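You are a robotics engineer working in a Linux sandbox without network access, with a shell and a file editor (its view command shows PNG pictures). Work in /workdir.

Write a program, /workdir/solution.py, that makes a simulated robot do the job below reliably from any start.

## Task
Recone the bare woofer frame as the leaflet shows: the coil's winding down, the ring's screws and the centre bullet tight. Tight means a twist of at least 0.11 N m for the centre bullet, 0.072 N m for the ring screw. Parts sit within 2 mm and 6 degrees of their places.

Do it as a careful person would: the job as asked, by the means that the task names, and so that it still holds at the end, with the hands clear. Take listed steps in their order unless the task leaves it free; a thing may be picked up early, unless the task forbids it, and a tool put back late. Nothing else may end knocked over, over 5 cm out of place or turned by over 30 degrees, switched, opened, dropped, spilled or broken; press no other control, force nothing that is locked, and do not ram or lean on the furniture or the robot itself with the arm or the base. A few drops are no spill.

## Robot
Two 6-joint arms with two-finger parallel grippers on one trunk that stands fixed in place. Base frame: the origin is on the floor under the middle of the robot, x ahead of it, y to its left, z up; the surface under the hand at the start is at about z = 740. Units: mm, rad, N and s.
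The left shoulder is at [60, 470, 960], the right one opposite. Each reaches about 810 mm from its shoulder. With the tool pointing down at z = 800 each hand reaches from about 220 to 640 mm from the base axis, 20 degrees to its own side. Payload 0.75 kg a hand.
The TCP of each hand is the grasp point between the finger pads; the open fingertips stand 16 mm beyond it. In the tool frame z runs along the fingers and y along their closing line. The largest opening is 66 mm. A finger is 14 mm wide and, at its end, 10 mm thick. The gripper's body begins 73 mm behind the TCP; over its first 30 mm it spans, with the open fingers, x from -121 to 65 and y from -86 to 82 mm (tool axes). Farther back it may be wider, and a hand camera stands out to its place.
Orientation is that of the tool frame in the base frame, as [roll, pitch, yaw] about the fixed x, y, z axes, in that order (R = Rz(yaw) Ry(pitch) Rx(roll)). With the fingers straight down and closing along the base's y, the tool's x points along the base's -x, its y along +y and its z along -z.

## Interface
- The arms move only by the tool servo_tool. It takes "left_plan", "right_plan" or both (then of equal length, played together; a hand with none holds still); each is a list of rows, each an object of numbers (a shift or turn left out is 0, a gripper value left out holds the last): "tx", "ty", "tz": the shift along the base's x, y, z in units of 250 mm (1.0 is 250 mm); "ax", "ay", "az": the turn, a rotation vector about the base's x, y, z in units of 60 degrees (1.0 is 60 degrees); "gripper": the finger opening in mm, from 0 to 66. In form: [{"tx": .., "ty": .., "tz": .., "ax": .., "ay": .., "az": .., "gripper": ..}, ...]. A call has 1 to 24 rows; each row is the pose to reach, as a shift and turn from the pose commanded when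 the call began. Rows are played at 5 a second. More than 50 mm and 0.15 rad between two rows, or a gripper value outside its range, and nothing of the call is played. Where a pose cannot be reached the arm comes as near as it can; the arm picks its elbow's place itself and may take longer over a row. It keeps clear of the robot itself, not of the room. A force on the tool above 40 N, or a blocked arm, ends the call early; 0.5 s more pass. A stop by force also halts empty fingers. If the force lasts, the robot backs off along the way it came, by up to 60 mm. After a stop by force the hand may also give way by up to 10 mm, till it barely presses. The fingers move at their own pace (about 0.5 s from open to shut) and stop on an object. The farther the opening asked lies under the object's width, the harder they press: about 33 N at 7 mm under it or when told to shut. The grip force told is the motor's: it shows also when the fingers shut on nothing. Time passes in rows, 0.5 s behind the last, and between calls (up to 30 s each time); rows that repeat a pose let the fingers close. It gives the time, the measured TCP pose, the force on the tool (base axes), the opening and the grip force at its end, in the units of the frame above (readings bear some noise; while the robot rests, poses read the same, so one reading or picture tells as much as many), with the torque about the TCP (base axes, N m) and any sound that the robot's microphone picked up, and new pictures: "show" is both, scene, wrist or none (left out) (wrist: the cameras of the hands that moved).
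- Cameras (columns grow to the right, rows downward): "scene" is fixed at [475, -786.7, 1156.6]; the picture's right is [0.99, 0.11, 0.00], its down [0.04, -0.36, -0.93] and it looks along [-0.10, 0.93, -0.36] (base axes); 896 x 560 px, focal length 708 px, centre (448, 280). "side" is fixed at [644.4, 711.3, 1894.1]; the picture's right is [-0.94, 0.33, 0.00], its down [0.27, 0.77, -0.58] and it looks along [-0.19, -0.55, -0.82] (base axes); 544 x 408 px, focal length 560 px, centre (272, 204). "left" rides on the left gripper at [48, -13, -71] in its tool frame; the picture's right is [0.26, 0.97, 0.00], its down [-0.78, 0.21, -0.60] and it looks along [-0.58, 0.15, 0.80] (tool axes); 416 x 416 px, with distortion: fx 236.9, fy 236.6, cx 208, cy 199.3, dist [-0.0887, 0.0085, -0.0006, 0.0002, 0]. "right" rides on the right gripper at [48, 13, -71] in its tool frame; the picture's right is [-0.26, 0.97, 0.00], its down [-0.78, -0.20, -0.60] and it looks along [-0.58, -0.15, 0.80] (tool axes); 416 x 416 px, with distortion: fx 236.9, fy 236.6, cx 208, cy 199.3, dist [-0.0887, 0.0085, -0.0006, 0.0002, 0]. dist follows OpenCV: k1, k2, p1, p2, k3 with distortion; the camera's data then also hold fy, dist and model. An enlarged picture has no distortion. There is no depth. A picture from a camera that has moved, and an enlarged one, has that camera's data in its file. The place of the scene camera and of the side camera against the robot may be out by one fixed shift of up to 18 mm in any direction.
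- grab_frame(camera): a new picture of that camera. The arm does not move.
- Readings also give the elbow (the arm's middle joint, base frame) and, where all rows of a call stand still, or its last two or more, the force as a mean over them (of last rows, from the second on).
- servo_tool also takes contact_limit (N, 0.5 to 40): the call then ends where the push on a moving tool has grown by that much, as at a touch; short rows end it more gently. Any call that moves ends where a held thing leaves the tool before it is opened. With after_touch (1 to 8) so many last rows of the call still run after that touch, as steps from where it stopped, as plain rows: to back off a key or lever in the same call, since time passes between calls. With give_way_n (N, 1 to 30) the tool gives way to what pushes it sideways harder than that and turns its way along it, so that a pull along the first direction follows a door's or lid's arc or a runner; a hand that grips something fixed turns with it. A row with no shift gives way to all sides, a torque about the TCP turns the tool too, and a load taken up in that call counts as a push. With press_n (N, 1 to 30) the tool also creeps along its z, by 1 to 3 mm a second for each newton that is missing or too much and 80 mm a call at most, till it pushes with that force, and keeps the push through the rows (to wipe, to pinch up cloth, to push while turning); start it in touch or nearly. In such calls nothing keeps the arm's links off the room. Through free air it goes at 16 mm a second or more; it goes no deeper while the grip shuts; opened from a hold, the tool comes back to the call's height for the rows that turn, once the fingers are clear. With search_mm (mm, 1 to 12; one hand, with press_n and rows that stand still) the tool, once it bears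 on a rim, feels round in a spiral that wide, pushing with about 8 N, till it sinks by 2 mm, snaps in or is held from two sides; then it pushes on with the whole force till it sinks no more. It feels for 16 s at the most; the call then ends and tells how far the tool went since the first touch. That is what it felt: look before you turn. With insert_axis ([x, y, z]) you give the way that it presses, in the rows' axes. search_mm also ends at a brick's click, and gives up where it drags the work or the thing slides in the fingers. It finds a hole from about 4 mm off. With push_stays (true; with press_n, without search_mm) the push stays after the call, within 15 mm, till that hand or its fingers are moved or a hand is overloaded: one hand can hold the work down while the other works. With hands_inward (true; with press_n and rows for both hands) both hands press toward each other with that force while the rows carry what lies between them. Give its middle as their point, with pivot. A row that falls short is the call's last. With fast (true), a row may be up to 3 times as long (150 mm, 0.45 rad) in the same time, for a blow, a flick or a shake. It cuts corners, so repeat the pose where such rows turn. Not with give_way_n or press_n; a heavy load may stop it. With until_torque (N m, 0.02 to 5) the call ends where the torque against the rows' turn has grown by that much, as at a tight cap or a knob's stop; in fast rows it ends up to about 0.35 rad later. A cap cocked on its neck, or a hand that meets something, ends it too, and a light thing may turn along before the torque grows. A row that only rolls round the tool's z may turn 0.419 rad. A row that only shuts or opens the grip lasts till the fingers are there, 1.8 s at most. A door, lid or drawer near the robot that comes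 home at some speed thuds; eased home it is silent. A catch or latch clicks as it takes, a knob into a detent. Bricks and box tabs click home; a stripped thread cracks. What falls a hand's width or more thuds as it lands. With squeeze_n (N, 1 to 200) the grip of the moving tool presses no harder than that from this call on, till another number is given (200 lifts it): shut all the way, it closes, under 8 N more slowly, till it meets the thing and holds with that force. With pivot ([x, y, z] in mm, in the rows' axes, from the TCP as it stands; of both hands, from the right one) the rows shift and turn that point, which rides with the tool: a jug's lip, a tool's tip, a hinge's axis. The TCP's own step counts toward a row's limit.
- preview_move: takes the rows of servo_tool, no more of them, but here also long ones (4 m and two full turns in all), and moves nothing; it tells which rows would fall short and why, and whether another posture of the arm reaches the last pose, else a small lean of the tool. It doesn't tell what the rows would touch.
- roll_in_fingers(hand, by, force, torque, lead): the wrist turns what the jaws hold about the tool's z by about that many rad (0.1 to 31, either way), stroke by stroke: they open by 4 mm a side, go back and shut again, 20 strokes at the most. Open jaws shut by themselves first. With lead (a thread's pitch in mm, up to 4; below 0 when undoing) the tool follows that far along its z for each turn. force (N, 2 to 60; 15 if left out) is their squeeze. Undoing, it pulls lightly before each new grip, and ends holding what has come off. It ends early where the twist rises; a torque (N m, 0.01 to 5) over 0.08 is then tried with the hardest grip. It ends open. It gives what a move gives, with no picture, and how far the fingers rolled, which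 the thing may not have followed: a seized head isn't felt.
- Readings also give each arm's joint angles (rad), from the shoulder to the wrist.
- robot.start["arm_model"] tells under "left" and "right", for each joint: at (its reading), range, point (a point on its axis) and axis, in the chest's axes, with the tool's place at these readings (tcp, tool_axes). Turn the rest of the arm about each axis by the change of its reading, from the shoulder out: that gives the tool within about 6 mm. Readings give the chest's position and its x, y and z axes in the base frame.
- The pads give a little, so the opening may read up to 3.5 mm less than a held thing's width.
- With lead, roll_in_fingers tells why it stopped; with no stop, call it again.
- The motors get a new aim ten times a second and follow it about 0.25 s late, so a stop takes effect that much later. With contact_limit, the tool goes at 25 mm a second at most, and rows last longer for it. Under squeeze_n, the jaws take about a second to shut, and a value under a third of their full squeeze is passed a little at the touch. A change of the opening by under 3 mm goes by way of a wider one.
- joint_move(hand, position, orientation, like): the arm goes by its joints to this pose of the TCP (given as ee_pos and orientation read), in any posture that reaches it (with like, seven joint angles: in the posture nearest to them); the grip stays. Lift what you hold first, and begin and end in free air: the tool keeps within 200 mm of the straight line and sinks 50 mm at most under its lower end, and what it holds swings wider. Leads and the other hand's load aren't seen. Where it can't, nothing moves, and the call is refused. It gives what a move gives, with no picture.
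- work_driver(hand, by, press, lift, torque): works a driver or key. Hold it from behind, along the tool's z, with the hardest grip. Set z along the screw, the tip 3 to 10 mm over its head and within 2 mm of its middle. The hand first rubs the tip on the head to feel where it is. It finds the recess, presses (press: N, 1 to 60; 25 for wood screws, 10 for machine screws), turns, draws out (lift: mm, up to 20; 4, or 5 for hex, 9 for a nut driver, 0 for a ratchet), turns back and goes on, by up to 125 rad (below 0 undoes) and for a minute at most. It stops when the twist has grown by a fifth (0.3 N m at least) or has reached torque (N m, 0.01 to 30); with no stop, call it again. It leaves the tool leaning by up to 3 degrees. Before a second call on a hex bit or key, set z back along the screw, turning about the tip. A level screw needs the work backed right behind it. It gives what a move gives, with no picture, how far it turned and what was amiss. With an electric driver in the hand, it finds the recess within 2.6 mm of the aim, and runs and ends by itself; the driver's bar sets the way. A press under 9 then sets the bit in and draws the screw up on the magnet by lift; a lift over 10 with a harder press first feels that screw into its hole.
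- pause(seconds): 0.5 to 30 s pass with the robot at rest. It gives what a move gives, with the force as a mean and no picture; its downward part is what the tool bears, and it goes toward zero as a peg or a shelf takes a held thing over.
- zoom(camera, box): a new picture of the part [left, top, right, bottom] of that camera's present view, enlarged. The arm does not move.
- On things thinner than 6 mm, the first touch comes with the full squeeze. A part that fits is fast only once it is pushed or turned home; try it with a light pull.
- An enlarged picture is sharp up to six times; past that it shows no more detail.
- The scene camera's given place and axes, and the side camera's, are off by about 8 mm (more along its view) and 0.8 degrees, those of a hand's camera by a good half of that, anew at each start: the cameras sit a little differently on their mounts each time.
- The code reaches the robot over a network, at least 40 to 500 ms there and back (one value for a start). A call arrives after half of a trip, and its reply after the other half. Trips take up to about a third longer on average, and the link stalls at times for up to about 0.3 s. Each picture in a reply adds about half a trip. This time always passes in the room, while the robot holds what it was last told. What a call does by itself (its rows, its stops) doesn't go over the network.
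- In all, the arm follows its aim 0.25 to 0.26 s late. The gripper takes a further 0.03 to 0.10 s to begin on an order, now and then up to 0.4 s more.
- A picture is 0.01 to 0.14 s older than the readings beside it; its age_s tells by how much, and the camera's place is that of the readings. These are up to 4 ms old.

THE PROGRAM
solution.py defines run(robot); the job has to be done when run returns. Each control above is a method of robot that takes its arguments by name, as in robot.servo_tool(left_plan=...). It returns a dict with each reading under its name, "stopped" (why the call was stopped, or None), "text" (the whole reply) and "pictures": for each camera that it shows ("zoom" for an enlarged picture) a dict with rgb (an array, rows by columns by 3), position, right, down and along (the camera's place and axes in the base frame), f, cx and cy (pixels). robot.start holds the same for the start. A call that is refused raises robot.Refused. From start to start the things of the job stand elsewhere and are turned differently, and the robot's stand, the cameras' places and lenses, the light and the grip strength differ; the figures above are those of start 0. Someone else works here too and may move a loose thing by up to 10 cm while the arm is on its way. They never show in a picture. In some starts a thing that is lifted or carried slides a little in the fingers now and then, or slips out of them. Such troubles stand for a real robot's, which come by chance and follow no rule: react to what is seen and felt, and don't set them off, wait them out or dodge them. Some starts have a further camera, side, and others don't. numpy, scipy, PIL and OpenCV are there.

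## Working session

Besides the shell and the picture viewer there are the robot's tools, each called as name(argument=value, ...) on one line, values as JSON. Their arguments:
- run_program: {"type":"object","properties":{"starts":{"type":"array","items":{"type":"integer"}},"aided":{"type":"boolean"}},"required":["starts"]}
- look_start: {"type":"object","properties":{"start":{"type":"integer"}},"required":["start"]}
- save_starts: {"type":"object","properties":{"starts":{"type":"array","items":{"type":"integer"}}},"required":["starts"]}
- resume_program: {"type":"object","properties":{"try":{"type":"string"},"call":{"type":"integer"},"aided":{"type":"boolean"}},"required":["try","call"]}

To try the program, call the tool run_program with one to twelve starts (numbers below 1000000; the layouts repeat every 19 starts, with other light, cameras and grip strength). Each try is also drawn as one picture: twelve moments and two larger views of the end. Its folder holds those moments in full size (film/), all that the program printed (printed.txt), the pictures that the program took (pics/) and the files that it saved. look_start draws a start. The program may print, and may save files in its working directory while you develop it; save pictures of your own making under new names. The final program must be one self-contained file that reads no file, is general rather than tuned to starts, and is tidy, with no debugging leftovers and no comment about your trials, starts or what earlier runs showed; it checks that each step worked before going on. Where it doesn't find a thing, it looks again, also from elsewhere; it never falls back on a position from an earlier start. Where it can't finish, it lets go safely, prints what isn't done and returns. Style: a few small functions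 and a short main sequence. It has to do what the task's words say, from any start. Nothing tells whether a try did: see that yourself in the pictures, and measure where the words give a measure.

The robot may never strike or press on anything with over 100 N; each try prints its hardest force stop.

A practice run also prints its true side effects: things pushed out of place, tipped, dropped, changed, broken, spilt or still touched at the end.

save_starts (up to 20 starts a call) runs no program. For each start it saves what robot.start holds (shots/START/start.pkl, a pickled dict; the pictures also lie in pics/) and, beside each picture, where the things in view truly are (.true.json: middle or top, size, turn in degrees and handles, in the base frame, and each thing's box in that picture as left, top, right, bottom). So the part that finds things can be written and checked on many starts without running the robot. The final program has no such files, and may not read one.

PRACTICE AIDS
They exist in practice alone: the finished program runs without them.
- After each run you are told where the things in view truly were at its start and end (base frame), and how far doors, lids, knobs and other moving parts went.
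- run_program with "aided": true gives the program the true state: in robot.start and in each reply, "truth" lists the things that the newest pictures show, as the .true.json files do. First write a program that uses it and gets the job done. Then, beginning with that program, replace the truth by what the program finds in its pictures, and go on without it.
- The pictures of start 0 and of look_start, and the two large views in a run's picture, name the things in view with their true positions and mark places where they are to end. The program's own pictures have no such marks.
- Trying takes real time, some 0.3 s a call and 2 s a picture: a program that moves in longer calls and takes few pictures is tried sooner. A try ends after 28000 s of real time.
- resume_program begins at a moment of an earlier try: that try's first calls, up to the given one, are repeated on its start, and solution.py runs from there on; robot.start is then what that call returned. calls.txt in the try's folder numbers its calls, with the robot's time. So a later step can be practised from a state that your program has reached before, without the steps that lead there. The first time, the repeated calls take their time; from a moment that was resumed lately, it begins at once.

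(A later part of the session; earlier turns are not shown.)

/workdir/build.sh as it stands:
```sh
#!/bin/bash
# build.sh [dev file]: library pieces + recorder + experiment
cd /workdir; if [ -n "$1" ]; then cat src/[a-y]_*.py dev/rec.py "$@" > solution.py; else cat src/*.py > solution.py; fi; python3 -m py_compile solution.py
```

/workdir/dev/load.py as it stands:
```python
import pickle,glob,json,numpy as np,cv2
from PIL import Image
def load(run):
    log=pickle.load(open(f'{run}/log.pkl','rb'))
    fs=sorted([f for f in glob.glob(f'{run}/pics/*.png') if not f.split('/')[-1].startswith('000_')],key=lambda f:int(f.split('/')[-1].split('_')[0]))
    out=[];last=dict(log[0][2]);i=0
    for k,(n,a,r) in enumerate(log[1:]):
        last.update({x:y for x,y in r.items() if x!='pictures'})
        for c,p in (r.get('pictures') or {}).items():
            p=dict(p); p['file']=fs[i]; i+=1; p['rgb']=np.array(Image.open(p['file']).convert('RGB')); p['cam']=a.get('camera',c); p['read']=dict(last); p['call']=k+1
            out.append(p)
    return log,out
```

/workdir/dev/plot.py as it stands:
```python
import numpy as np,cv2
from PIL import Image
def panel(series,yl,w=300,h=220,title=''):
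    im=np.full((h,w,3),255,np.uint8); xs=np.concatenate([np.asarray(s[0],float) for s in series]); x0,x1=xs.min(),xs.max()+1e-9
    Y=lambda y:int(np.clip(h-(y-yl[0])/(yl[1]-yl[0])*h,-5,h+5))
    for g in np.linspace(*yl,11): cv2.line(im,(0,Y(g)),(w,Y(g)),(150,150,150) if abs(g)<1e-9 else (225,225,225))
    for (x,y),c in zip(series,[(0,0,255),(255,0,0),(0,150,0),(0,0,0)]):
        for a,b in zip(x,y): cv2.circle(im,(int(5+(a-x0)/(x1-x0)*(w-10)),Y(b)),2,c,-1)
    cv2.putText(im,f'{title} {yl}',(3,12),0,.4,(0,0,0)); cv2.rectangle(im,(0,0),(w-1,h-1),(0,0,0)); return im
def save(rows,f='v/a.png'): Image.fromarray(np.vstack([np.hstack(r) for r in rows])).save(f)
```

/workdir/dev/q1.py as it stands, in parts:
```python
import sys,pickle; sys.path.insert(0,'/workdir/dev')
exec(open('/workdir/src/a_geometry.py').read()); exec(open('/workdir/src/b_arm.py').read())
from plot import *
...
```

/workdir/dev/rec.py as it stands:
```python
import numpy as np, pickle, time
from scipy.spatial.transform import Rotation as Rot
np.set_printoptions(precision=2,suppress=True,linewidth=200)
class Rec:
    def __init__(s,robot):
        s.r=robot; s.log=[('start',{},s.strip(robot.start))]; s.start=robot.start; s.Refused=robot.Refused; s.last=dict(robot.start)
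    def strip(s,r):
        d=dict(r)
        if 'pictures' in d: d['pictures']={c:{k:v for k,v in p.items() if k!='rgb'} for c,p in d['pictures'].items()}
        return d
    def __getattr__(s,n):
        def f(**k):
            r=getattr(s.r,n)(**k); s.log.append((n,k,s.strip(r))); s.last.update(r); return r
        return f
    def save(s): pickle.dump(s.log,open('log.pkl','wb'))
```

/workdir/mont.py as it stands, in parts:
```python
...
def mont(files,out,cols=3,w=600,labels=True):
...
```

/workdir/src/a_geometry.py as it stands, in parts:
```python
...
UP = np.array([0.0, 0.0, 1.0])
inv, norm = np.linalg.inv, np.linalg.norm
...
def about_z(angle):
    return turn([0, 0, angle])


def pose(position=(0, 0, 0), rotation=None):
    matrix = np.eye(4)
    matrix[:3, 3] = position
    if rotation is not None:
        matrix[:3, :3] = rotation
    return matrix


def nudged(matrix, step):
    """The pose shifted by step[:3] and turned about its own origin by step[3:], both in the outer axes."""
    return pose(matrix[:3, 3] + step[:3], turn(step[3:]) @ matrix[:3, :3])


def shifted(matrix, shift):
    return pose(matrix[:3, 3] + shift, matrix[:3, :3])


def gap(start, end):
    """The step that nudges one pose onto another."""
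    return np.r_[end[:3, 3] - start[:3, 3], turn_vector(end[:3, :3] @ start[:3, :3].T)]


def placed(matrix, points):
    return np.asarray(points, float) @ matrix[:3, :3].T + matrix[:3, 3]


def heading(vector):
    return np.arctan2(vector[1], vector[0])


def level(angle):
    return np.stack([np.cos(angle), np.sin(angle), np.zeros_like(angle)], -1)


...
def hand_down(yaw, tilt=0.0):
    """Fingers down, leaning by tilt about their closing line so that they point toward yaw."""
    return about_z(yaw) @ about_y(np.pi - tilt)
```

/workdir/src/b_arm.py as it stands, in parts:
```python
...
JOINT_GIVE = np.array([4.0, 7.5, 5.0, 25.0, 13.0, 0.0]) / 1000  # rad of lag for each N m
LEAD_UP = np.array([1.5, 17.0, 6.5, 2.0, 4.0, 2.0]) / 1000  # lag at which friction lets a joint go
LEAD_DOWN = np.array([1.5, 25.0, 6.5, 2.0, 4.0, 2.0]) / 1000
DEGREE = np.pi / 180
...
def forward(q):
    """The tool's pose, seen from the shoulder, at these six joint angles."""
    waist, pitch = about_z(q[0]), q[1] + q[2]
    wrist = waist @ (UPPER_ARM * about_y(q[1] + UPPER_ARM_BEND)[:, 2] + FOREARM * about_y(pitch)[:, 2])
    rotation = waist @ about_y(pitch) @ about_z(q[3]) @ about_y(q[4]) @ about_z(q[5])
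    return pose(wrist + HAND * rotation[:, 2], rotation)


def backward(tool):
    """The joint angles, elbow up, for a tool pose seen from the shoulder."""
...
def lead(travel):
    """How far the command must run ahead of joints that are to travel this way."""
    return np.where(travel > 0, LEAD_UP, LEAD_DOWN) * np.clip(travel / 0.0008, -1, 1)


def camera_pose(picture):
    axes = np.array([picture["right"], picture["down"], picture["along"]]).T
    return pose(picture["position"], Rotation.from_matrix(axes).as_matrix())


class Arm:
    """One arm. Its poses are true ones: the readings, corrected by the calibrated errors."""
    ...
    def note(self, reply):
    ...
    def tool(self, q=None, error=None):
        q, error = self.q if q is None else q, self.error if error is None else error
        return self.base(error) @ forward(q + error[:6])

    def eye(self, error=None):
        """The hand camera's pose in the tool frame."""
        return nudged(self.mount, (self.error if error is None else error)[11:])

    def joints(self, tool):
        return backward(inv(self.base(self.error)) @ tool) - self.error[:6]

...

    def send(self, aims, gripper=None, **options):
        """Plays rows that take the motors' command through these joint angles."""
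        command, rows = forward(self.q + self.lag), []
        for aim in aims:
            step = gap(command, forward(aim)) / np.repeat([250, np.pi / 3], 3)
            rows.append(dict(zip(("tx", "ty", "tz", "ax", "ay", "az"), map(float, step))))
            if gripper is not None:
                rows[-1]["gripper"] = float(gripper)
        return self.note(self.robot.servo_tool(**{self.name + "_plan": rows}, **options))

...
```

View /workdir/v/a.png

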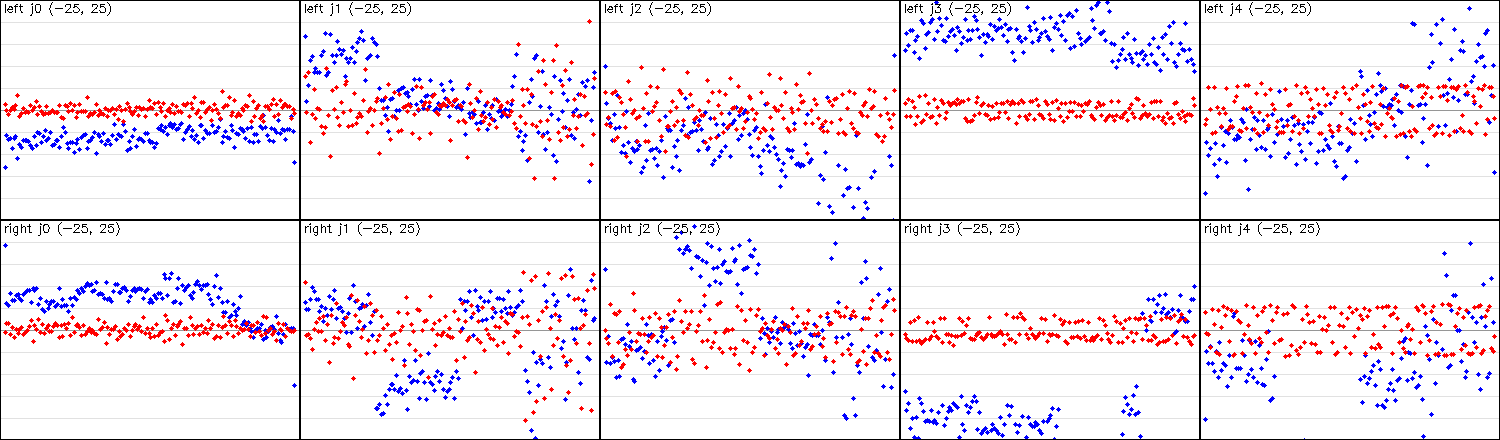

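```bash
cd /workdir; cat > dev/q2.py <<'E'
import sys,pickle; sys.path.insert(0,'/workdir/dev')
from plot import *
rows=[]
for run in ('007_start1','008_start1'):
    O=pickle.load(open(f'runs/{run}/out.pkl','rb')); print(len(O),O[0].shape)
    r=[];r2=[]
    for j,o in enumerate(O[:5]):
        i=np.arange(len(o))
        r.append(panel([(i,o[:,1+j]*1000),(i,o[:,7+j]*1000)],(-10,40) if j!=1 else (-20,80),title=f'{run} j{j}'))
        r2.append(panel([(i,o[:,7+k]*1000) for k in range(5) if k!=j],(-10,10),title='others'))
    rows+= [r,r2]
save(rows)
E
python3 dev/q2.py; cat dev/e4.py
```

```text
5 (45, 25)
5 (45, 25)
def run(robot):
    R=Rec(robot); out=[]
    try:
        arms=[Arm(R,'left'),Arm(R,'right')]
        for a,p in zip(arms,([360,40,900],[330,-300,870])):
            T=pose(p,hand_down(heading(np.array(p)-a.shoulder))); a.move(T); a.note(R.pause(seconds=2))
            q0=a.q+a.lag; rec=[]; c=np.zeros(6)
            def step(d):
                nonlocal c
                c=c+d*np.array([.4,1.5,-1,.4,.7,.4])/1000
                a.send([q0+c]*2); rec.append(np.r_[a.reply['clock'],c,a.q-q0,a.reply[a.name+'_wrist_force']])
            for d in [-30,0,0,0,0,0,0]+[3]*14+[0,0,0]+[-3]*14+[0,0,0]+[30,0,0,0,0,-5,-5,-5,0,0,0]: step(d)
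            out.append(np.array(rec)); a.move(pose([250,a.side*400,1030],hand_down(-a.side*.3)))
    finally:
        pickle.dump(out,open('out.pkl','wb'))
```

View /workdir/v/a.png

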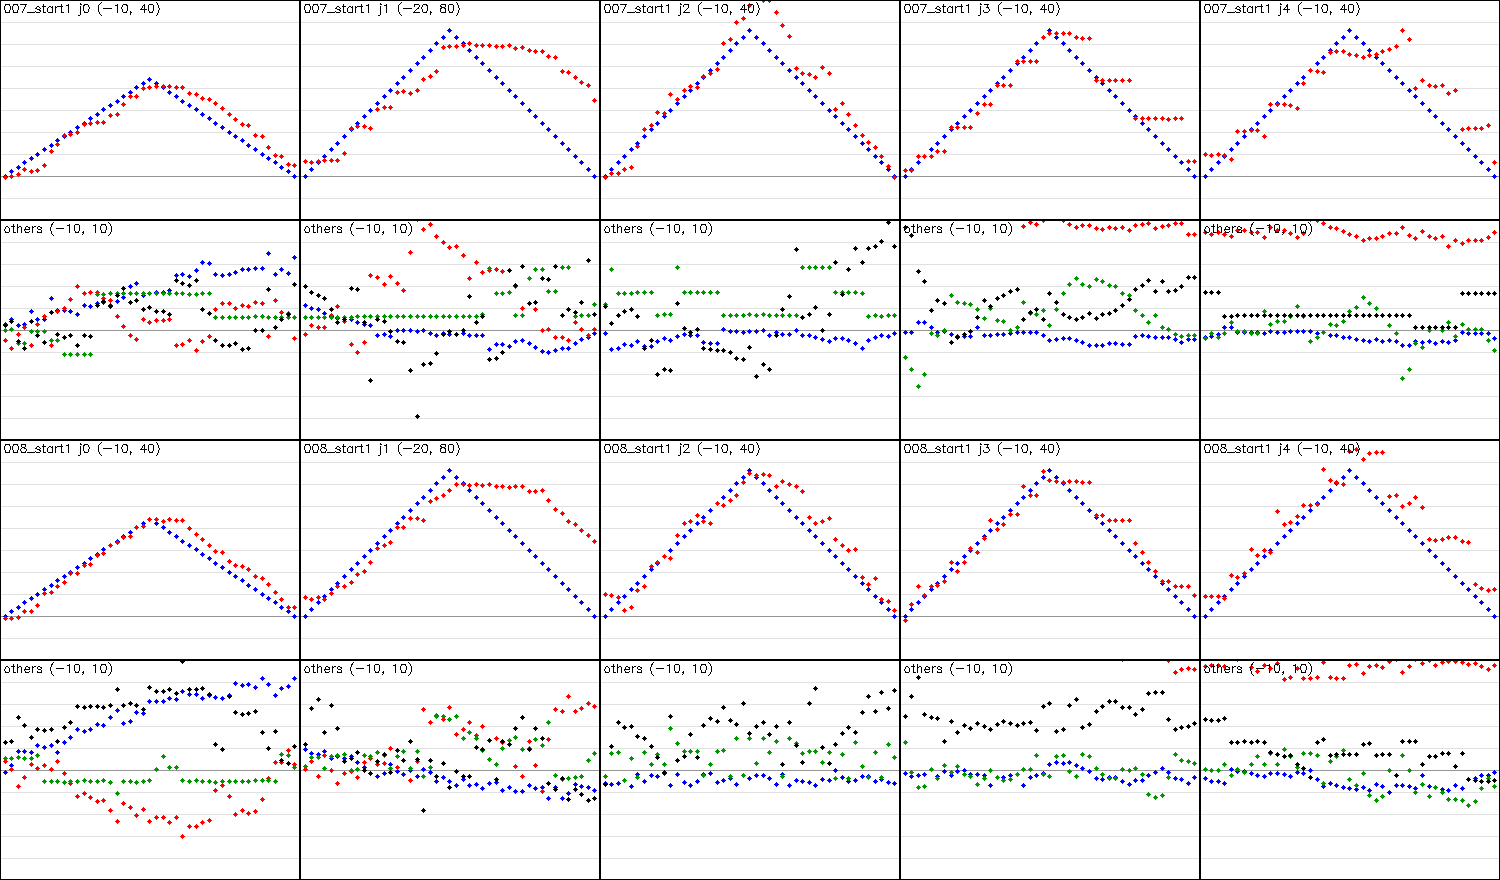

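```bash
cd /workdir; python3 - <<'E'
s=open('src/b_arm.py').read()
i=s.index('    def send(')
s=s[:i]+'''    def play(self, steps, gripper=None, **options):
        """Plays rows given as steps, in mm and rad, from the present command."""
        rows = [dict(zip(("tx", "ty", "tz", "ax", "ay", "az"), map(float, step / ROW_UNITS))) for step in steps]
        if gripper is not None:
            rows = [dict(row, gripper=float(gripper)) for row in rows]
        return self.note(self.robot.servo_tool(**{self.name + "_plan": rows}, **options))

    def move(self, goal, pace=28.0, **options):
        """Moves the tool in a straight line, leading each joint so that friction does not bend the line."""
        while True:
            start, command = self.tool(), forward(self.q + self.lag)
            step = gap(start, goal)
            count = int(np.ceil(max(norm(step[:3]) / pace, norm(step[3:]) / 0.09, 1)))
            path = [self.q] + [self.joints(nudged(start, step * (i + 1) / count)) for i in range(min(count, 22))]
            steps = [gap(command, forward(b + lead((b - a) * count))) for a, b in zip(path, path[1:])]
            reply = self.play(steps + steps[-1:], **options)
            if count <= 22 or reply["stopped"]:
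                return reply

    def correct(self, goal, gain=1.0, **options):
        """Adds what is still missing to the command."""
        step = gap(forward(self.q), forward(self.joints(goal)))
        return self.play([gain * step / 2, gain * step], **options)
'''
s=s.replace('''LEAD_UP = np.array([1.5, 17.0, 6.5, 2.0, 4.0, 2.0]) / 1000  # lag at which friction lets a joint go
LEAD_DOWN = np.array([1.5, 25.0, 6.5, 2.0, 4.0, 2.0]) / 1000''','''LEAD_UP = np.array([1.5, 8.0, 5.0, 2.0, 4.0, 2.0]) / 1000  # lag at which friction lets a joint go
LEAD_DOWN = np.array([1.5, 22.0, 5.0, 2.0, 4.0, 2.0]) / 1000
ROW_UNITS = np.repeat([250, np.pi / 3], 3)''').replace('travel / 0.0008','travel / 0.004')
open('src/b_arm.py','w').write(s)
E
cat > dev/e6.py <<'E'
def run(robot):
    R=Rec(robot); rng=np.random.default_rng(1); out=[]
    try:
        arms=[Arm(R,'left'),Arm(R,'right')]
        for a in arms: a.move(pose([250,a.side*400,1030],hand_down(-a.side*.3)))
        for a in arms:
            for k in range(6):
                p=np.array([rng.uniform(300,400),a.side*rng.uniform(10,300),rng.uniform(860,880)])
                if k==5: p=a.shoulder+575*level(-a.side*.9)-[0,0,100]
                az=heading(p-a.shoulder); T=pose(p,hand_down(az+rng.uniform(-1,1)*(k==1),.3*(k==2)))
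                for v in range(4):
                    a.move(shifted(T,[rng.uniform(-40,10),rng.uniform(-40,40),70])); E=[]
                    hs=[[0]*8,[0]*8,[12,8,5,3,2,1,0,-5],[12,8,5,3,2,1,0,-5]][v]
                    a.move(shifted(T,[0,0,hs[0]]))
                    for i,h in enumerate(hs):
                        G=shifted(T,[0,0,h])
                        if i:
                            if v<3: a.correct(G,[1,.7,1][v])
                            else:
                                st=gap(a.tool(),G); st[:2]*=.6; st[3:]*=.3; a.play([st/2,st])
                        e=gap(G,a.tool()); E.append(np.r_[about_z(-az)@e[:3],np.degrees(norm(e[3:]))])
                    out.append((a.name,k,v,np.array(E)))
            a.move(pose([250,a.side*400,1030],hand_down(-a.side*.3)))
    finally:
        R.save(); pickle.dump(out,open('out.pkl','wb'))
E
./build.sh dev/e6.py
```

```text
(no output)
```

run_program(starts=[7])

```text
start 7: the program ran to its end; ended at 528 s after 436 calls; force stops 0; side effects: none; picture: runs/010_start7/film.png
truly, at the start (base frame, mm): bare woofer frame middle [351.0, -48.0, 776.0], turned 91.0 degrees; voice coil middle [491.0, 69.0, 760.0], turned -23.0 degrees; spider ring middle [335.0, 230.0, 754.0], turned -90.0 degrees; paper cone middle [475.0, 180.0, 762.0], turned -90.0 degrees; clamp ring middle [401.0, -321.0, 744.0], turned -98.0 degrees; centre bullet middle [480.0, -94.0, 777.0], turned 9.0 degrees; ring screw middle [294.0, 117.0, 749.0], turned -154.0 degrees; ring screw middle [358.0, -189.0, 749.0], turned -5.0 degrees; ring screw middle [381.0, 98.0, 749.0], turned -101.0 degrees; ring screw middle [567.0, 175.0, 749.0], turned -47.0 degrees; electric cross screwdriver middle [549.0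, -248.0, 899.0], turned -90.0 degrees; way bar (green end pushed in: it drives in; red: o middle [544.0, -248.0, 848.0], slid to 5.0 (shut -5.0, open 5.0); electric cross screwdriver shaft middle [550.0, -248.0, 795.0], turned to -0.0 degrees (shut 0.0, open 360.0); cross screwdriver middle [550.0, -334.0, 841.0], turned -90.0 degrees
truly, at the end (base frame, mm): bare woofer frame middle [351.0, -48.0, 776.0], turned 91.0 degrees; voice coil middle [491.0, 69.0, 760.0], turned -23.0 degrees; spider ring middle [335.0, 230.0, 754.0], turned -90.0 degrees; paper cone middle [475.0, 180.0, 762.0], turned -90.0 degrees; clamp ring middle [401.0, -321.0, 744.0], turned -98.0 degrees; centre bullet middle [480.0, -94.0, 777.0], turned 9.0 degrees; ring screw middle [294.0, 117.0, 749.0], turned -154.0 degrees; ring screw middle [358.0, -189.0, 749.0], turned -5.0 degrees; ring screw middle [381.0, 98.0, 749.0], turned -101.0 degrees; ring screw middle [567.0, 175.0, 749.0], turned -47.0 degrees; cross screwdriver middle [550.0, -334.0, 841.0], turned -90.0 degrees; electric cross screwdriver middle [549.0, -248.0, 899.0], turned -90.0 degrees; way bar (green end pushed in: it drives in; red: o middle [544.0, -248.0, 848.0], slid to 5.0 (shut -5.0, open 5.0); scrap tray middle [420.0, -590.0, 754.0], turned -90.0 degrees; electric cross screwdriver shaft middle [550.0, -248.0, 795.0], turned to -0.0 degrees (shut 0.0, open 360.0)
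truly, parts that move: way bar (green end pushed in: it drives in; red: o slides from -5 (shut) to 5 (open) mm: 5 at the start, 5 to 5 on the way, 5 at the end; electric cross screwdriver shaft turns from 0 (shut) to 360 (open) degrees: -0 at the start, -0 to -0 on the way, -0 at the end
```

```bash
cd /workdir; cat > dev/q3.py <<'E'
import sys,pickle; sys.path.insert(0,'/workdir/dev')
from plot import *
O=pickle.load(open(sys.argv[1]+'/out.pkl','rb')); rows=[]
np.set_printoptions(precision=2,suppress=True,linewidth=200)
for v in sorted({o[2] for o in O}):
    E=np.array([o[3] for o in O if o[2]==v]); n=E.shape[1]
    print(v,'xy med',np.median(np.hypot(E[...,0],E[...,1]),0),'deg',np.median(E[...,3],0))
    x=(np.arange(n)[None]+np.linspace(0,.6,len(E))[:,None]).ravel()
    rows.append([panel([(x,E[...,j].ravel())],[(-2.5,2.5),(-2.5,2.5),(-5,5)][j],w=450,title=f'v{v} '+['radial','tang','z'][j]) for j in range(3)])
save(rows)
E
python3 dev/q3.py runs/010_start7
```

```text
0 xy med [2.17 1.33 1.41 1.05 0.91 1.01 1.03 1.21] deg [0.56 0.37 0.36 0.37 0.31 0.35 0.3  0.27]
1 xy med [2.44 1.31 1.79 1.04 1.06 1.27 0.79 0.72] deg [0.22 0.18 0.39 0.31 0.42 0.31 0.24 0.21]
2 xy med [2.01 1.2  1.52 1.27 1.23 0.72 0.81 1.02] deg [0.31 0.33 0.47 0.3  0.29 0.29 0.3  0.31]
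3 xy med [1.9  1.16 1.24 1.59 0.8  0.81 0.82 0.63] deg [0.32 0.4  0.29 0.27 0.22 0.29 0.3  0.31]
```

View /workdir/v/a.png

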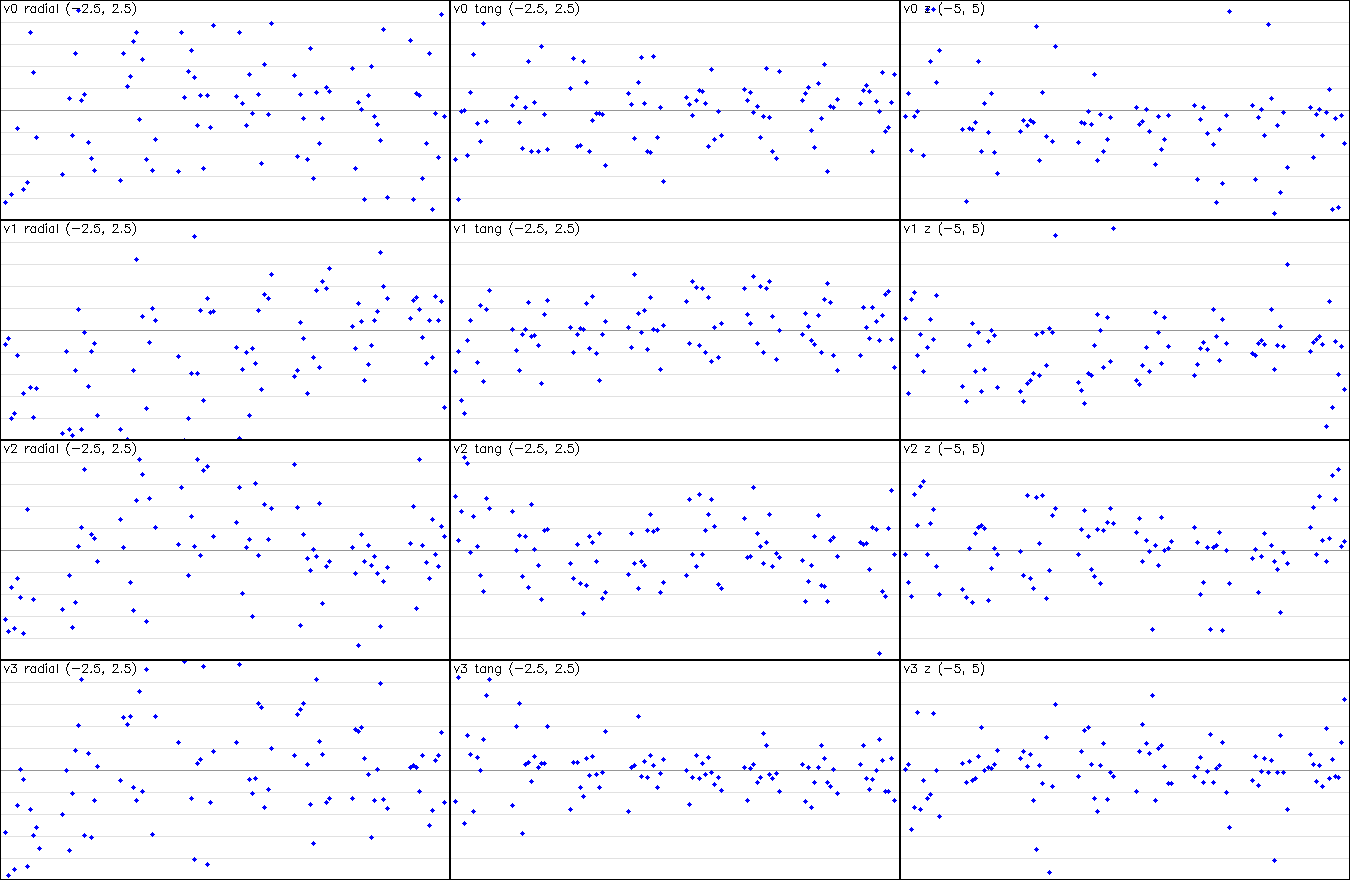

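```bash
cd /workdir
python3 - <<'E'
import sys,glob,json,pickle; sys.path.insert(0,'dev')
from load import *; from mont import mont
log,P=load('runs/004_start0')
for p in (P[34],P[35]):
    print(log[p['call']][1],{k:v for k,v in p.items() if k not in('rgb','read')})
print({k:v for k,v in log[0][2]['pictures']['left'].items()})
for s in range(19):
    T={}
    for f in sorted(glob.glob(f'shots/{s}/pics/*.true.json')):
        for t in json.load(open(f))['things']: T[t['name']]=t
    F=T['bare woofer frame']; c=np.array(F['centre'][:2]); a=np.radians(F['yaw']+45+90*np.arange(4)); H=c+68*np.c_[np.cos(a),np.sin(a)]
    d=lambda p:min(np.hypot(np.linalg.norm(p-[60,470]),73),np.hypot(np.linalg.norm(p-[60,-470]),73))
    st=pickle.load(open(f'shots/{s}/start.pkl','rb'))
    print(s,[round(d(h)) for h in H],round(d(c)),'scene',np.round(st['pictures']['scene']['position']),round(st['pictures']['scene']['f']),round(st['pictures']['left']['f']),st['left_ee_pos'])
mont([f'shots/{s}/pics/000_scene.png' for s in range(19)][:16],'v/a.png',4,480,False)
E
```

```text
{'camera': 'left', 'box': [164.40831453960564, 103.2251186348611, 233.16353474959087, 171.98033884484633]} {'position': array([296.3, 351. , 960. ]), 'right': array([0.1673, 0.9857, 0.0207]), 'down': array([ 0.7999, -0.1479,  0.5817]), 'along': array([ 0.5765, -0.0808, -0.8131]), 'f': 1398.0, 'cx': 263.5, 'cy': 577.6, 'age_s': 0.019, 'file': 'runs/004_start0/pics/092_zoom.png', 'cam': 'left', 'call': 80}
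{'camera': 'left', 'box': [162.36757051765818, 136.91664344642933, 215.44189405543892, 189.99096698421008]} {'position': array([185.1, 401.2, 948.1]), 'right': array([ 0.1542,  0.9846, -0.0826]), 'down': array([ 0.5896, -0.0247,  0.8073]), 'along': array([ 0.7929, -0.1732, -0.5844]), 'f': 1832.6, 'cx': 357.1, 'cy': 487.6, 'age_s': 0.024, 'file': 'runs/004_start0/pics/094_zoom.png', 'cam': 'left', 'call': 82}
{'position': array([ 281.1,  117.3, 1126.9]), 'right': array([-0.2543,  0.9671,  0.0106]), 'down': array([0.782 , 0.1992, 0.5906]), 'along': array([ 0.569 ,  0.1584, -0.807 ]), 'f': 236.9, 'cx': 208.0, 'cy': 199.3, 'fy': 236.6, 'dist': array([-0.0887,  0.0085, -0.0006,  0.0002,  0.    ]), 'model': 'radial', 'age_s': 0.018}
0 [532, 573, 530, 466] 533 scene [ 475. -787. 1157.] 708 237 [328.5, 131.3, 1055.7]
1 [563, 506, 429, 495] 496 scene [  45.  841. 1050.] 769 237 [421.6, 310.3, 1012.0]
2 [491, 545, 475, 412] 478 scene [-170. -350. 1363.] 769 237 [357.1, 270.7, 1004.9]
3 [545, 488, 559, 591] 555 scene [ 109.  670. 1392.] 736 237 [280.6, 73.7, 1062.6]
4 [612, 561, 503, 548] 569 scene [ 776. -498. 1393.] 625 237 [322.9, 144.7, 1050.1]
5 [594, 526, 459, 536] 526 scene [ 229. -639. 1414.] 699 237 [321.4, 149.3, 1009.6]
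6 [511, 577, 517, 442] 509 scene [ 662.  493. 1372.] 689 237 [350.3, 50.1, 970.4]
7 [533, 452, 511, 583] 518 scene [ 325.  740. 1175.] 700 237 [374.0, 187.5, 999.1]
8 [522, 438, 494, 570] 504 scene [  -0. -827. 1269.] 769 237 [289.7, 17.1, 1048.5]
9 [543, 571, 516, 486] 552 scene [ 439.  824. 1112.] 742 237 [337.0, 109.3, 1040.3]
10 [583, 543, 488, 523] 554 scene [ 113. -654. 1129.] 699 237 [263.9, 120.6, 1070.0]
11 [525, 575, 500, 443] 508 scene [ 258.  687. 1437.] 731 237 [365.5, 204.1, 1029.2]
12 [508, 562, 523, 444] 511 scene [ 222. -831. 1076.] 687 237 [282.5, 64.5, 1056.9]
13 [494, 548, 588, 527] 559 scene [ 325.  685. 1399.] 769 237 [345.4, 78.5, 1017.0]
14 [568, 507, 493, 543] 557 scene [ 779. -410. 1494.] 719 237 [275.6, 90.7, 1088.5]
15 [447, 391, 474, 522] 456 scene [ 216. -581. 1320.] 733 237 [362.2, 208.8, 1005.7]
16 [536, 611, 553, 511] 573 scene [-134. -381. 1438.] 756 237 [414.0, 268.3, 1004.4]
17 [591, 539, 502, 569] 569 scene [ 342.  643. 1406.] 769 237 [350.7, 51.8, 1026.9]
18 [560, 494, 500, 543] 561 scene [ 777. -264. 1572.] 708 237 [371.9, 191.6, 1005.6]
```

View /workdir/v/a.png

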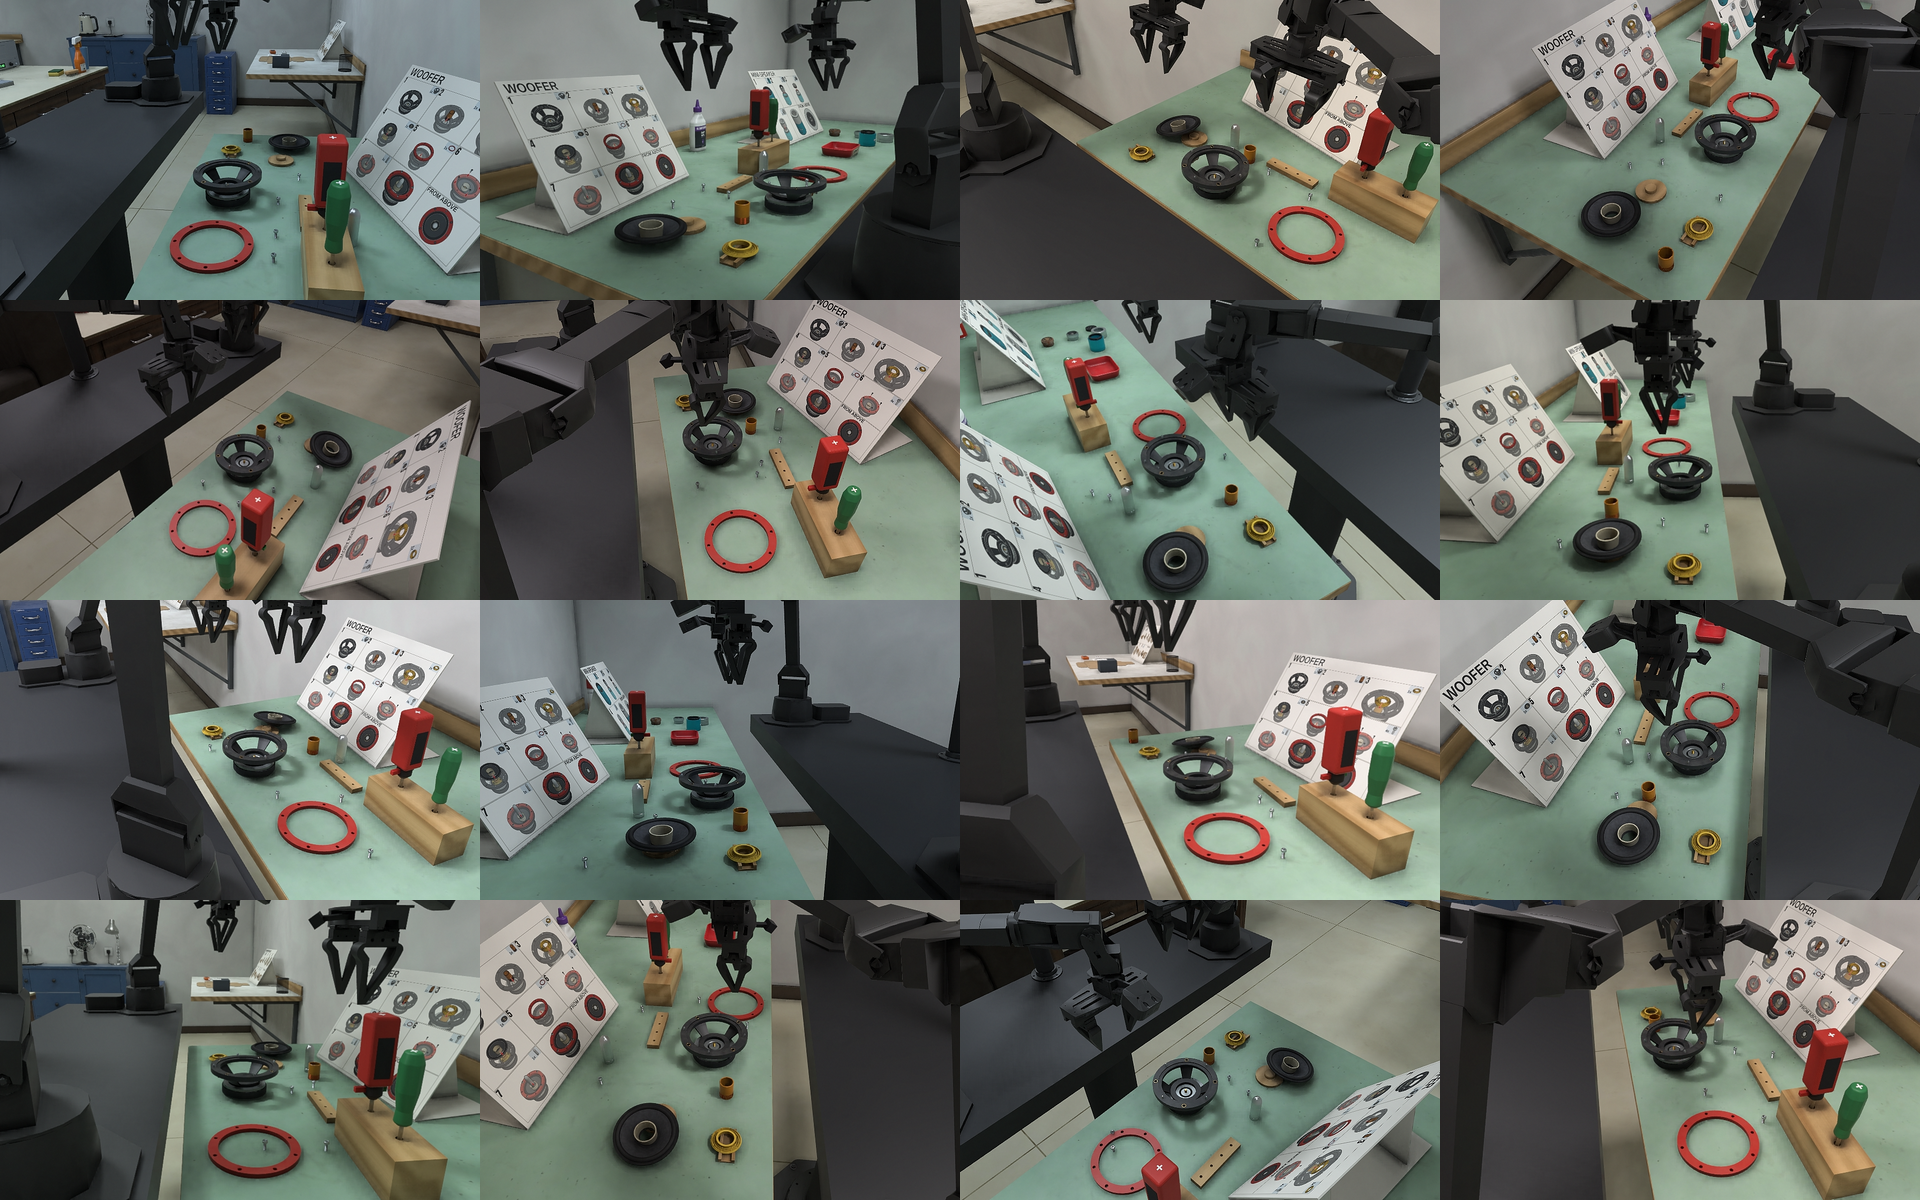

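```bash
cd /workdir; cat > src/c_parts.py <<'E'


# ---------------------------------------------------------------- the parts' looks

# Colours are mixes of log red, green and blue that rise where an outline is crossed outward.
BRIGHTER = np.array([1, 1, 1]) / 3
GREENER = np.array([-1, 1, 0.0])
BLUER = np.array([-0.5, -0.5, 1])
NEAR, FAR, ALL = 1, -1, 0


class Shape:
    """A turned part, with its origin under its middle: circles and walls that show as edges."""

    def __init__(self, name, radius, height, circles=(), walls=()):
        self.name, self.radius, self.height, self.circles, self.walls = name, radius, height, circles, walls

    def outline(self, eye):
        """Points on the edges seen from eye, the outward normals of the planes of sight there, and their colours."""
        points, normals, colours = [], [], []
        for radius, z, side, colour, *middle in self.circles:
            outward = level(np.linspace(0, 2 * np.pi, int(16 + 2 * radius), endpoint=False))
            spots = radius * outward + z * UP + sum(middle)
            across = np.cross(np.cross(UP, outward), eye - spots) * np.sign(eye[2] - z)
            seen = side * np.sum(outward * (eye - spots), axis=1) >= 0
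            points += [spots[seen]]
            normals += [-across[seen]]
            colours += [colour] * seen.sum()
        for (r0, z0), (r1, z1), colour in self.walls:
            slope = (r0 - r1) / (z1 - z0)
            cosine = (r0 - slope * (eye[2] - z0)) / norm(eye[:2])
            for angle in heading(eye) + np.arccos(cosine) * np.array([-1, 1]) if abs(cosine) < 1 else ():
                points += [np.linspace(r0 * level(angle) + z0 * UP, r1 * level(angle) + z1 * UP, 8)]
                normals += [np.tile(level(angle) + slope * UP, (8, 1))]
                colours += [colour] * 8
        return np.vstack(points), np.vstack(normals), np.array(colours)


HOLE_CIRCLE = 68.0
INSERTS = HOLE_CIRCLE * level(np.pi / 2 * np.arange(4))
FRAME = Shape("frame", 75, 65,
              [(74.7, 65, FAR, BRIGHTER), (74.7, 54, NEAR, BRIGHTER)]
              + [(4.66, 65, ALL, -BRIGHTER, spot) for spot in INSERTS]
              + [(3.26, 65, ALL, BRIGHTER, spot) for spot in INSERTS])
E
cat > src/d_vision.py <<'E'


# ---------------------------------------------------------------- seeing

FINGER = np.array([[-2, 0, 17], [2, 0, 17], [-2, 4, 17], [2, 4, 17], [-12, 0, -45], [12, 0, -45], [-12, 26, -45], [12, 26, -45.0]])


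def finger_points(opening, side):
    return (FINGER + [0, opening / 2, 0]) * [1, side, 1]


def lens_pixel(arm, point, tool=None):
    """Where a point shows in the hand camera's own, distorted picture, and how far ahead of it the point lies."""
    seen = placed(inv((arm.tool() if tool is None else tool) @ arm.eye()), point)
    flat = seen[:2] / seen[2]
    square, (k1, k2) = flat @ flat, arm.lens["dist"][:2]
    return flat * (1 + k1 * square + k2 * square ** 2) * arm.lens["f"] + [arm.lens["cx"], arm.lens["cy"]], seen[2]


class View:
    """An enlarged picture from a hand camera, in log colours, with the fingers blanked out."""

    def __init__(self, arm, box):
        picture = arm.robot.zoom(camera=arm.name, box=[float(edge) for edge in box])["pictures"]["zoom"]
        self.arm, self.f, self.middle = arm, picture["f"], np.array([picture["cx"], picture["cy"]]) - 0.5
        self.q = backward(shifted(camera_pose(picture) @ inv(arm.mount), -arm.shoulder))
        self.rgb = picture["rgb"]
        self.colours = np.log(cv2.GaussianBlur(picture["rgb"].astype(np.float32), (0, 0), 0.7) + 10)
        for side in (-1, 1):
            corners = self.pixels(placed(self.tool(), finger_points(arm.opening, side)))
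            cv2.fillConvexPoly(self.colours, cv2.convexHull(corners.round().astype(np.int32)), (np.nan,) * 3)

    def tool(self):
        return self.arm.tool(self.q)

    def camera(self, error=None):
        return self.arm.tool(self.q, error) @ self.arm.eye(error)

    def pixels(self, points, error=None):
        seen = placed(inv(self.camera(error)), points)
        return seen[..., :2] / np.maximum(seen[..., 2:], 1) * self.f + self.middle

    def sample(self, pixels):
        x, y = pixels.astype(np.float32).transpose(2, 0, 1)
        return cv2.remap(self.colours, x, y, cv2.INTER_LINEAR, borderValue=(np.nan,) * 3)


def look(arm, point, radius):
    """A view of a ball of this radius round a point, from where the hand is."""
    size = len(arm.lens["rgb"])
    pixel, depth = lens_pixel(arm, point)
    half = np.clip(radius * arm.lens["f"] / depth, size / 12, size / 2)
    pixel = np.clip(pixel, half, size - half)
    return View(arm, np.r_[pixel - half, pixel + half])


class Edges:
    """The edges found in a view within reach (mm) of a shape's expected outline."""

    def __init__(self, view, shape, at, reach):
        camera = inv(at) @ view.camera()
        points, normals, colours = shape.outline(camera[:3, 3])
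        normals = (normals @ camera[:3, :3])[:, :2]
        normals /= norm(normals, axis=1, keepdims=True)
        self.view, self.pixel = view, np.median(placed(inv(camera), points)[:, 2]) / view.f
        self.blur = max(1.0, 0.15 / self.pixel)
        count = int(max(reach / self.pixel / self.blur, 1.5) * 2) + 2
        steps = np.arange(-count, count + 1) * self.blur / 2
        expected = view.pixels(placed(at, points))
        profiles = np.einsum("nsc,nc->ns", view.sample(expected[:, None] + steps[:, None] * normals[:, None]), colours)
        rises = profiles[:, 3:] + profiles[:, 2:-1] - profiles[:, 1:-2] - profiles[:, :-3]
        visible = np.isfinite(rises).all(axis=1)
        rises = np.nan_to_num(rises)
        best = 1 + rises[:, 1:-1].argmax(axis=1)
        before, peak, after = (rises[np.arange(len(best)), best + i] for i in (-1, 0, 1))
        offsets = steps[best] + self.blur * (0.75 + (before - after) / np.minimum(before - 2 * peak + after, -1e-6) / 4)
        good = visible & (peak > 0.12) & (peak >= before) & (peak >= after)
        self.points, self.normals, self.visible = points[good], normals[good], visible.sum()
        self.found = (expected + offsets[:, None] * normals)[good]

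    def misses(self, at, error=None):
        return np.sum((self.view.pixels(placed(at, self.points), error) - self.found) * self.normals, axis=1) / self.blur


def tamed(misses, scale):
    """Residuals in which strays count for little."""
    return np.sign(misses) * np.sqrt(np.log1p((misses / scale) ** 2))


def fit(shape, guess, views, spread, reaches=(4, 2, 1, 0.5)):
    """The shape's pose, free by spread (in its own axes), that suits the views best, and the share of its outline found."""
    spread, free = np.diag(spread) if np.ndim(spread) == 1 else spread, np.zeros(len(spread))

    def at(free):
        return guess @ nudged(np.eye(4), free @ spread)

    for reach in reaches:
        edges = [Edges(view, shape, at(free), reach) for view in views]
        free = least_squares(lambda x: np.concatenate([x] + [tamed(e.misses(at(x)), max(0.5, reach / e.pixel / e.blur / 4)) for e in edges]),
                             free, max_nfev=12, diff_step=None).x
    found = sum(np.sum(abs(e.misses(at(free))) < 1) for e in edges)
    return at(free), found / max(sum(e.visible for e in edges), 20 * len(views))


def from_above(view, middle, half, step):
    """The view's colours on a level square round middle, and the points of that square."""
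    line = np.arange(-half, half + step / 2, step)
    points = np.stack(np.broadcast_arrays(line[:, None], line[None], 0.0), -1) + middle
    return view.sample(view.pixels(points)), points


def ring_mean(values, inner, outer, step, least=0.4):
    """The mean of values on a ring round each point, where enough of it is seen."""
    line = np.arange(-int(outer / step), int(outer / step) + 1) * step
    radii = np.hypot(line[:, None], line[None])
    kernel = ((radii >= inner) & (radii <= outer)).astype(np.float32)
    seen, total = (cv2.filter2D(layer.astype(np.float32), -1, kernel, borderType=cv2.BORDER_CONSTANT)
                   for layer in (np.isfinite(values), np.nan_to_num(values)))
    return np.where(seen > least * kernel.sum(), total / np.maximum(seen, 1), np.nan)


def peak(score, points):
    index = np.unravel_index(np.argmax(np.nan_to_num(score, nan=-9)), score.shape)
    return points[index], np.nan_to_num(score[index], nan=-9)
E
python3 - <<'E'
import sys,glob,json,pickle; sys.path.insert(0,'/workdir/dev'); sys.path.insert(0,'/workdir')
from load import *; from mont import mont
log,P=load('/workdir/runs/003_start1')
print([(i,p['cam'],round(p['f']),p['read'][p['cam']+'_gripper_width'] if p['cam'] in('left','right') else '') for i,p in enumerate(P)])
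for s in (0,6,11,13):
    T={}
    for f in sorted(glob.glob(f'/workdir/shots/{s}/pics/*.true.json')):
        for t in json.load(open(f))['things']: T[t['name']]=t
    print(s,list(T))
E
```

```text
[(0, 'left', 237, 66.0), (1, 'left', 237, 66.0), (2, 'left', 545, 66.0), (3, 'left', 1763, 66.0), (4, 'left', 237, 66.0), (5, 'left', 406, 66.0), (6, 'left', 1376, 66.0), (7, 'left', 237, 66.0), (8, 'left', 281, 66.0), (9, 'left', 1043, 66.0), (10, 'left', 237, 66.0), (11, 'left', 201, 66.0), (12, 'left', 772, 66.0), (13, 'scene', 1723, ''), (14, 'left', 237, 66.0), (15, 'left', 690, 66.0), (16, 'left', 237, 29.7), (17, 'left', 690, 29.7), (18, 'left', 237, 8.0), (19, 'left', 690, 8.0), (20, 'left', 237, 0.1), (21, 'left', 690, 0.1)]
0 ['bare woofer frame', 'voice coil', 'spider ring', 'paper cone', 'clamp ring', 'centre bullet', 'ring screw', 'electric cross screwdriver', 'way bar (green end pushed in: it drives in; red: o', 'cross screwdriver', 'electric cross screwdriver shaft']
6 ['bare woofer frame', 'voice coil', 'spider ring', 'paper cone', 'clamp ring', 'centre bullet', 'ring screw', 'electric cross screwdriver', 'way bar (green end pushed in: it drives in; red: o', 'cross screwdriver', 'electric cross screwdriver shaft', 'leaflet', 'scrap tray']
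11 ['bare woofer frame', 'voice coil', 'spider ring', 'paper cone', 'clamp ring', 'centre bullet', 'ring screw', 'electric cross screwdriver', 'way bar (green end pushed in: it drives in; red: o', 'cross screwdriver', 'electric cross screwdriver shaft', 'leaflet']
13 ['bare woofer frame', 'voice coil', 'spider ring', 'paper cone', 'clamp ring', 'centre bullet', 'ring screw', 'electric cross screwdriver', 'way bar (green end pushed in: it drives in; red: o', 'cross screwdriver', 'electric cross screwdriver shaft', 'scrap tray']
```

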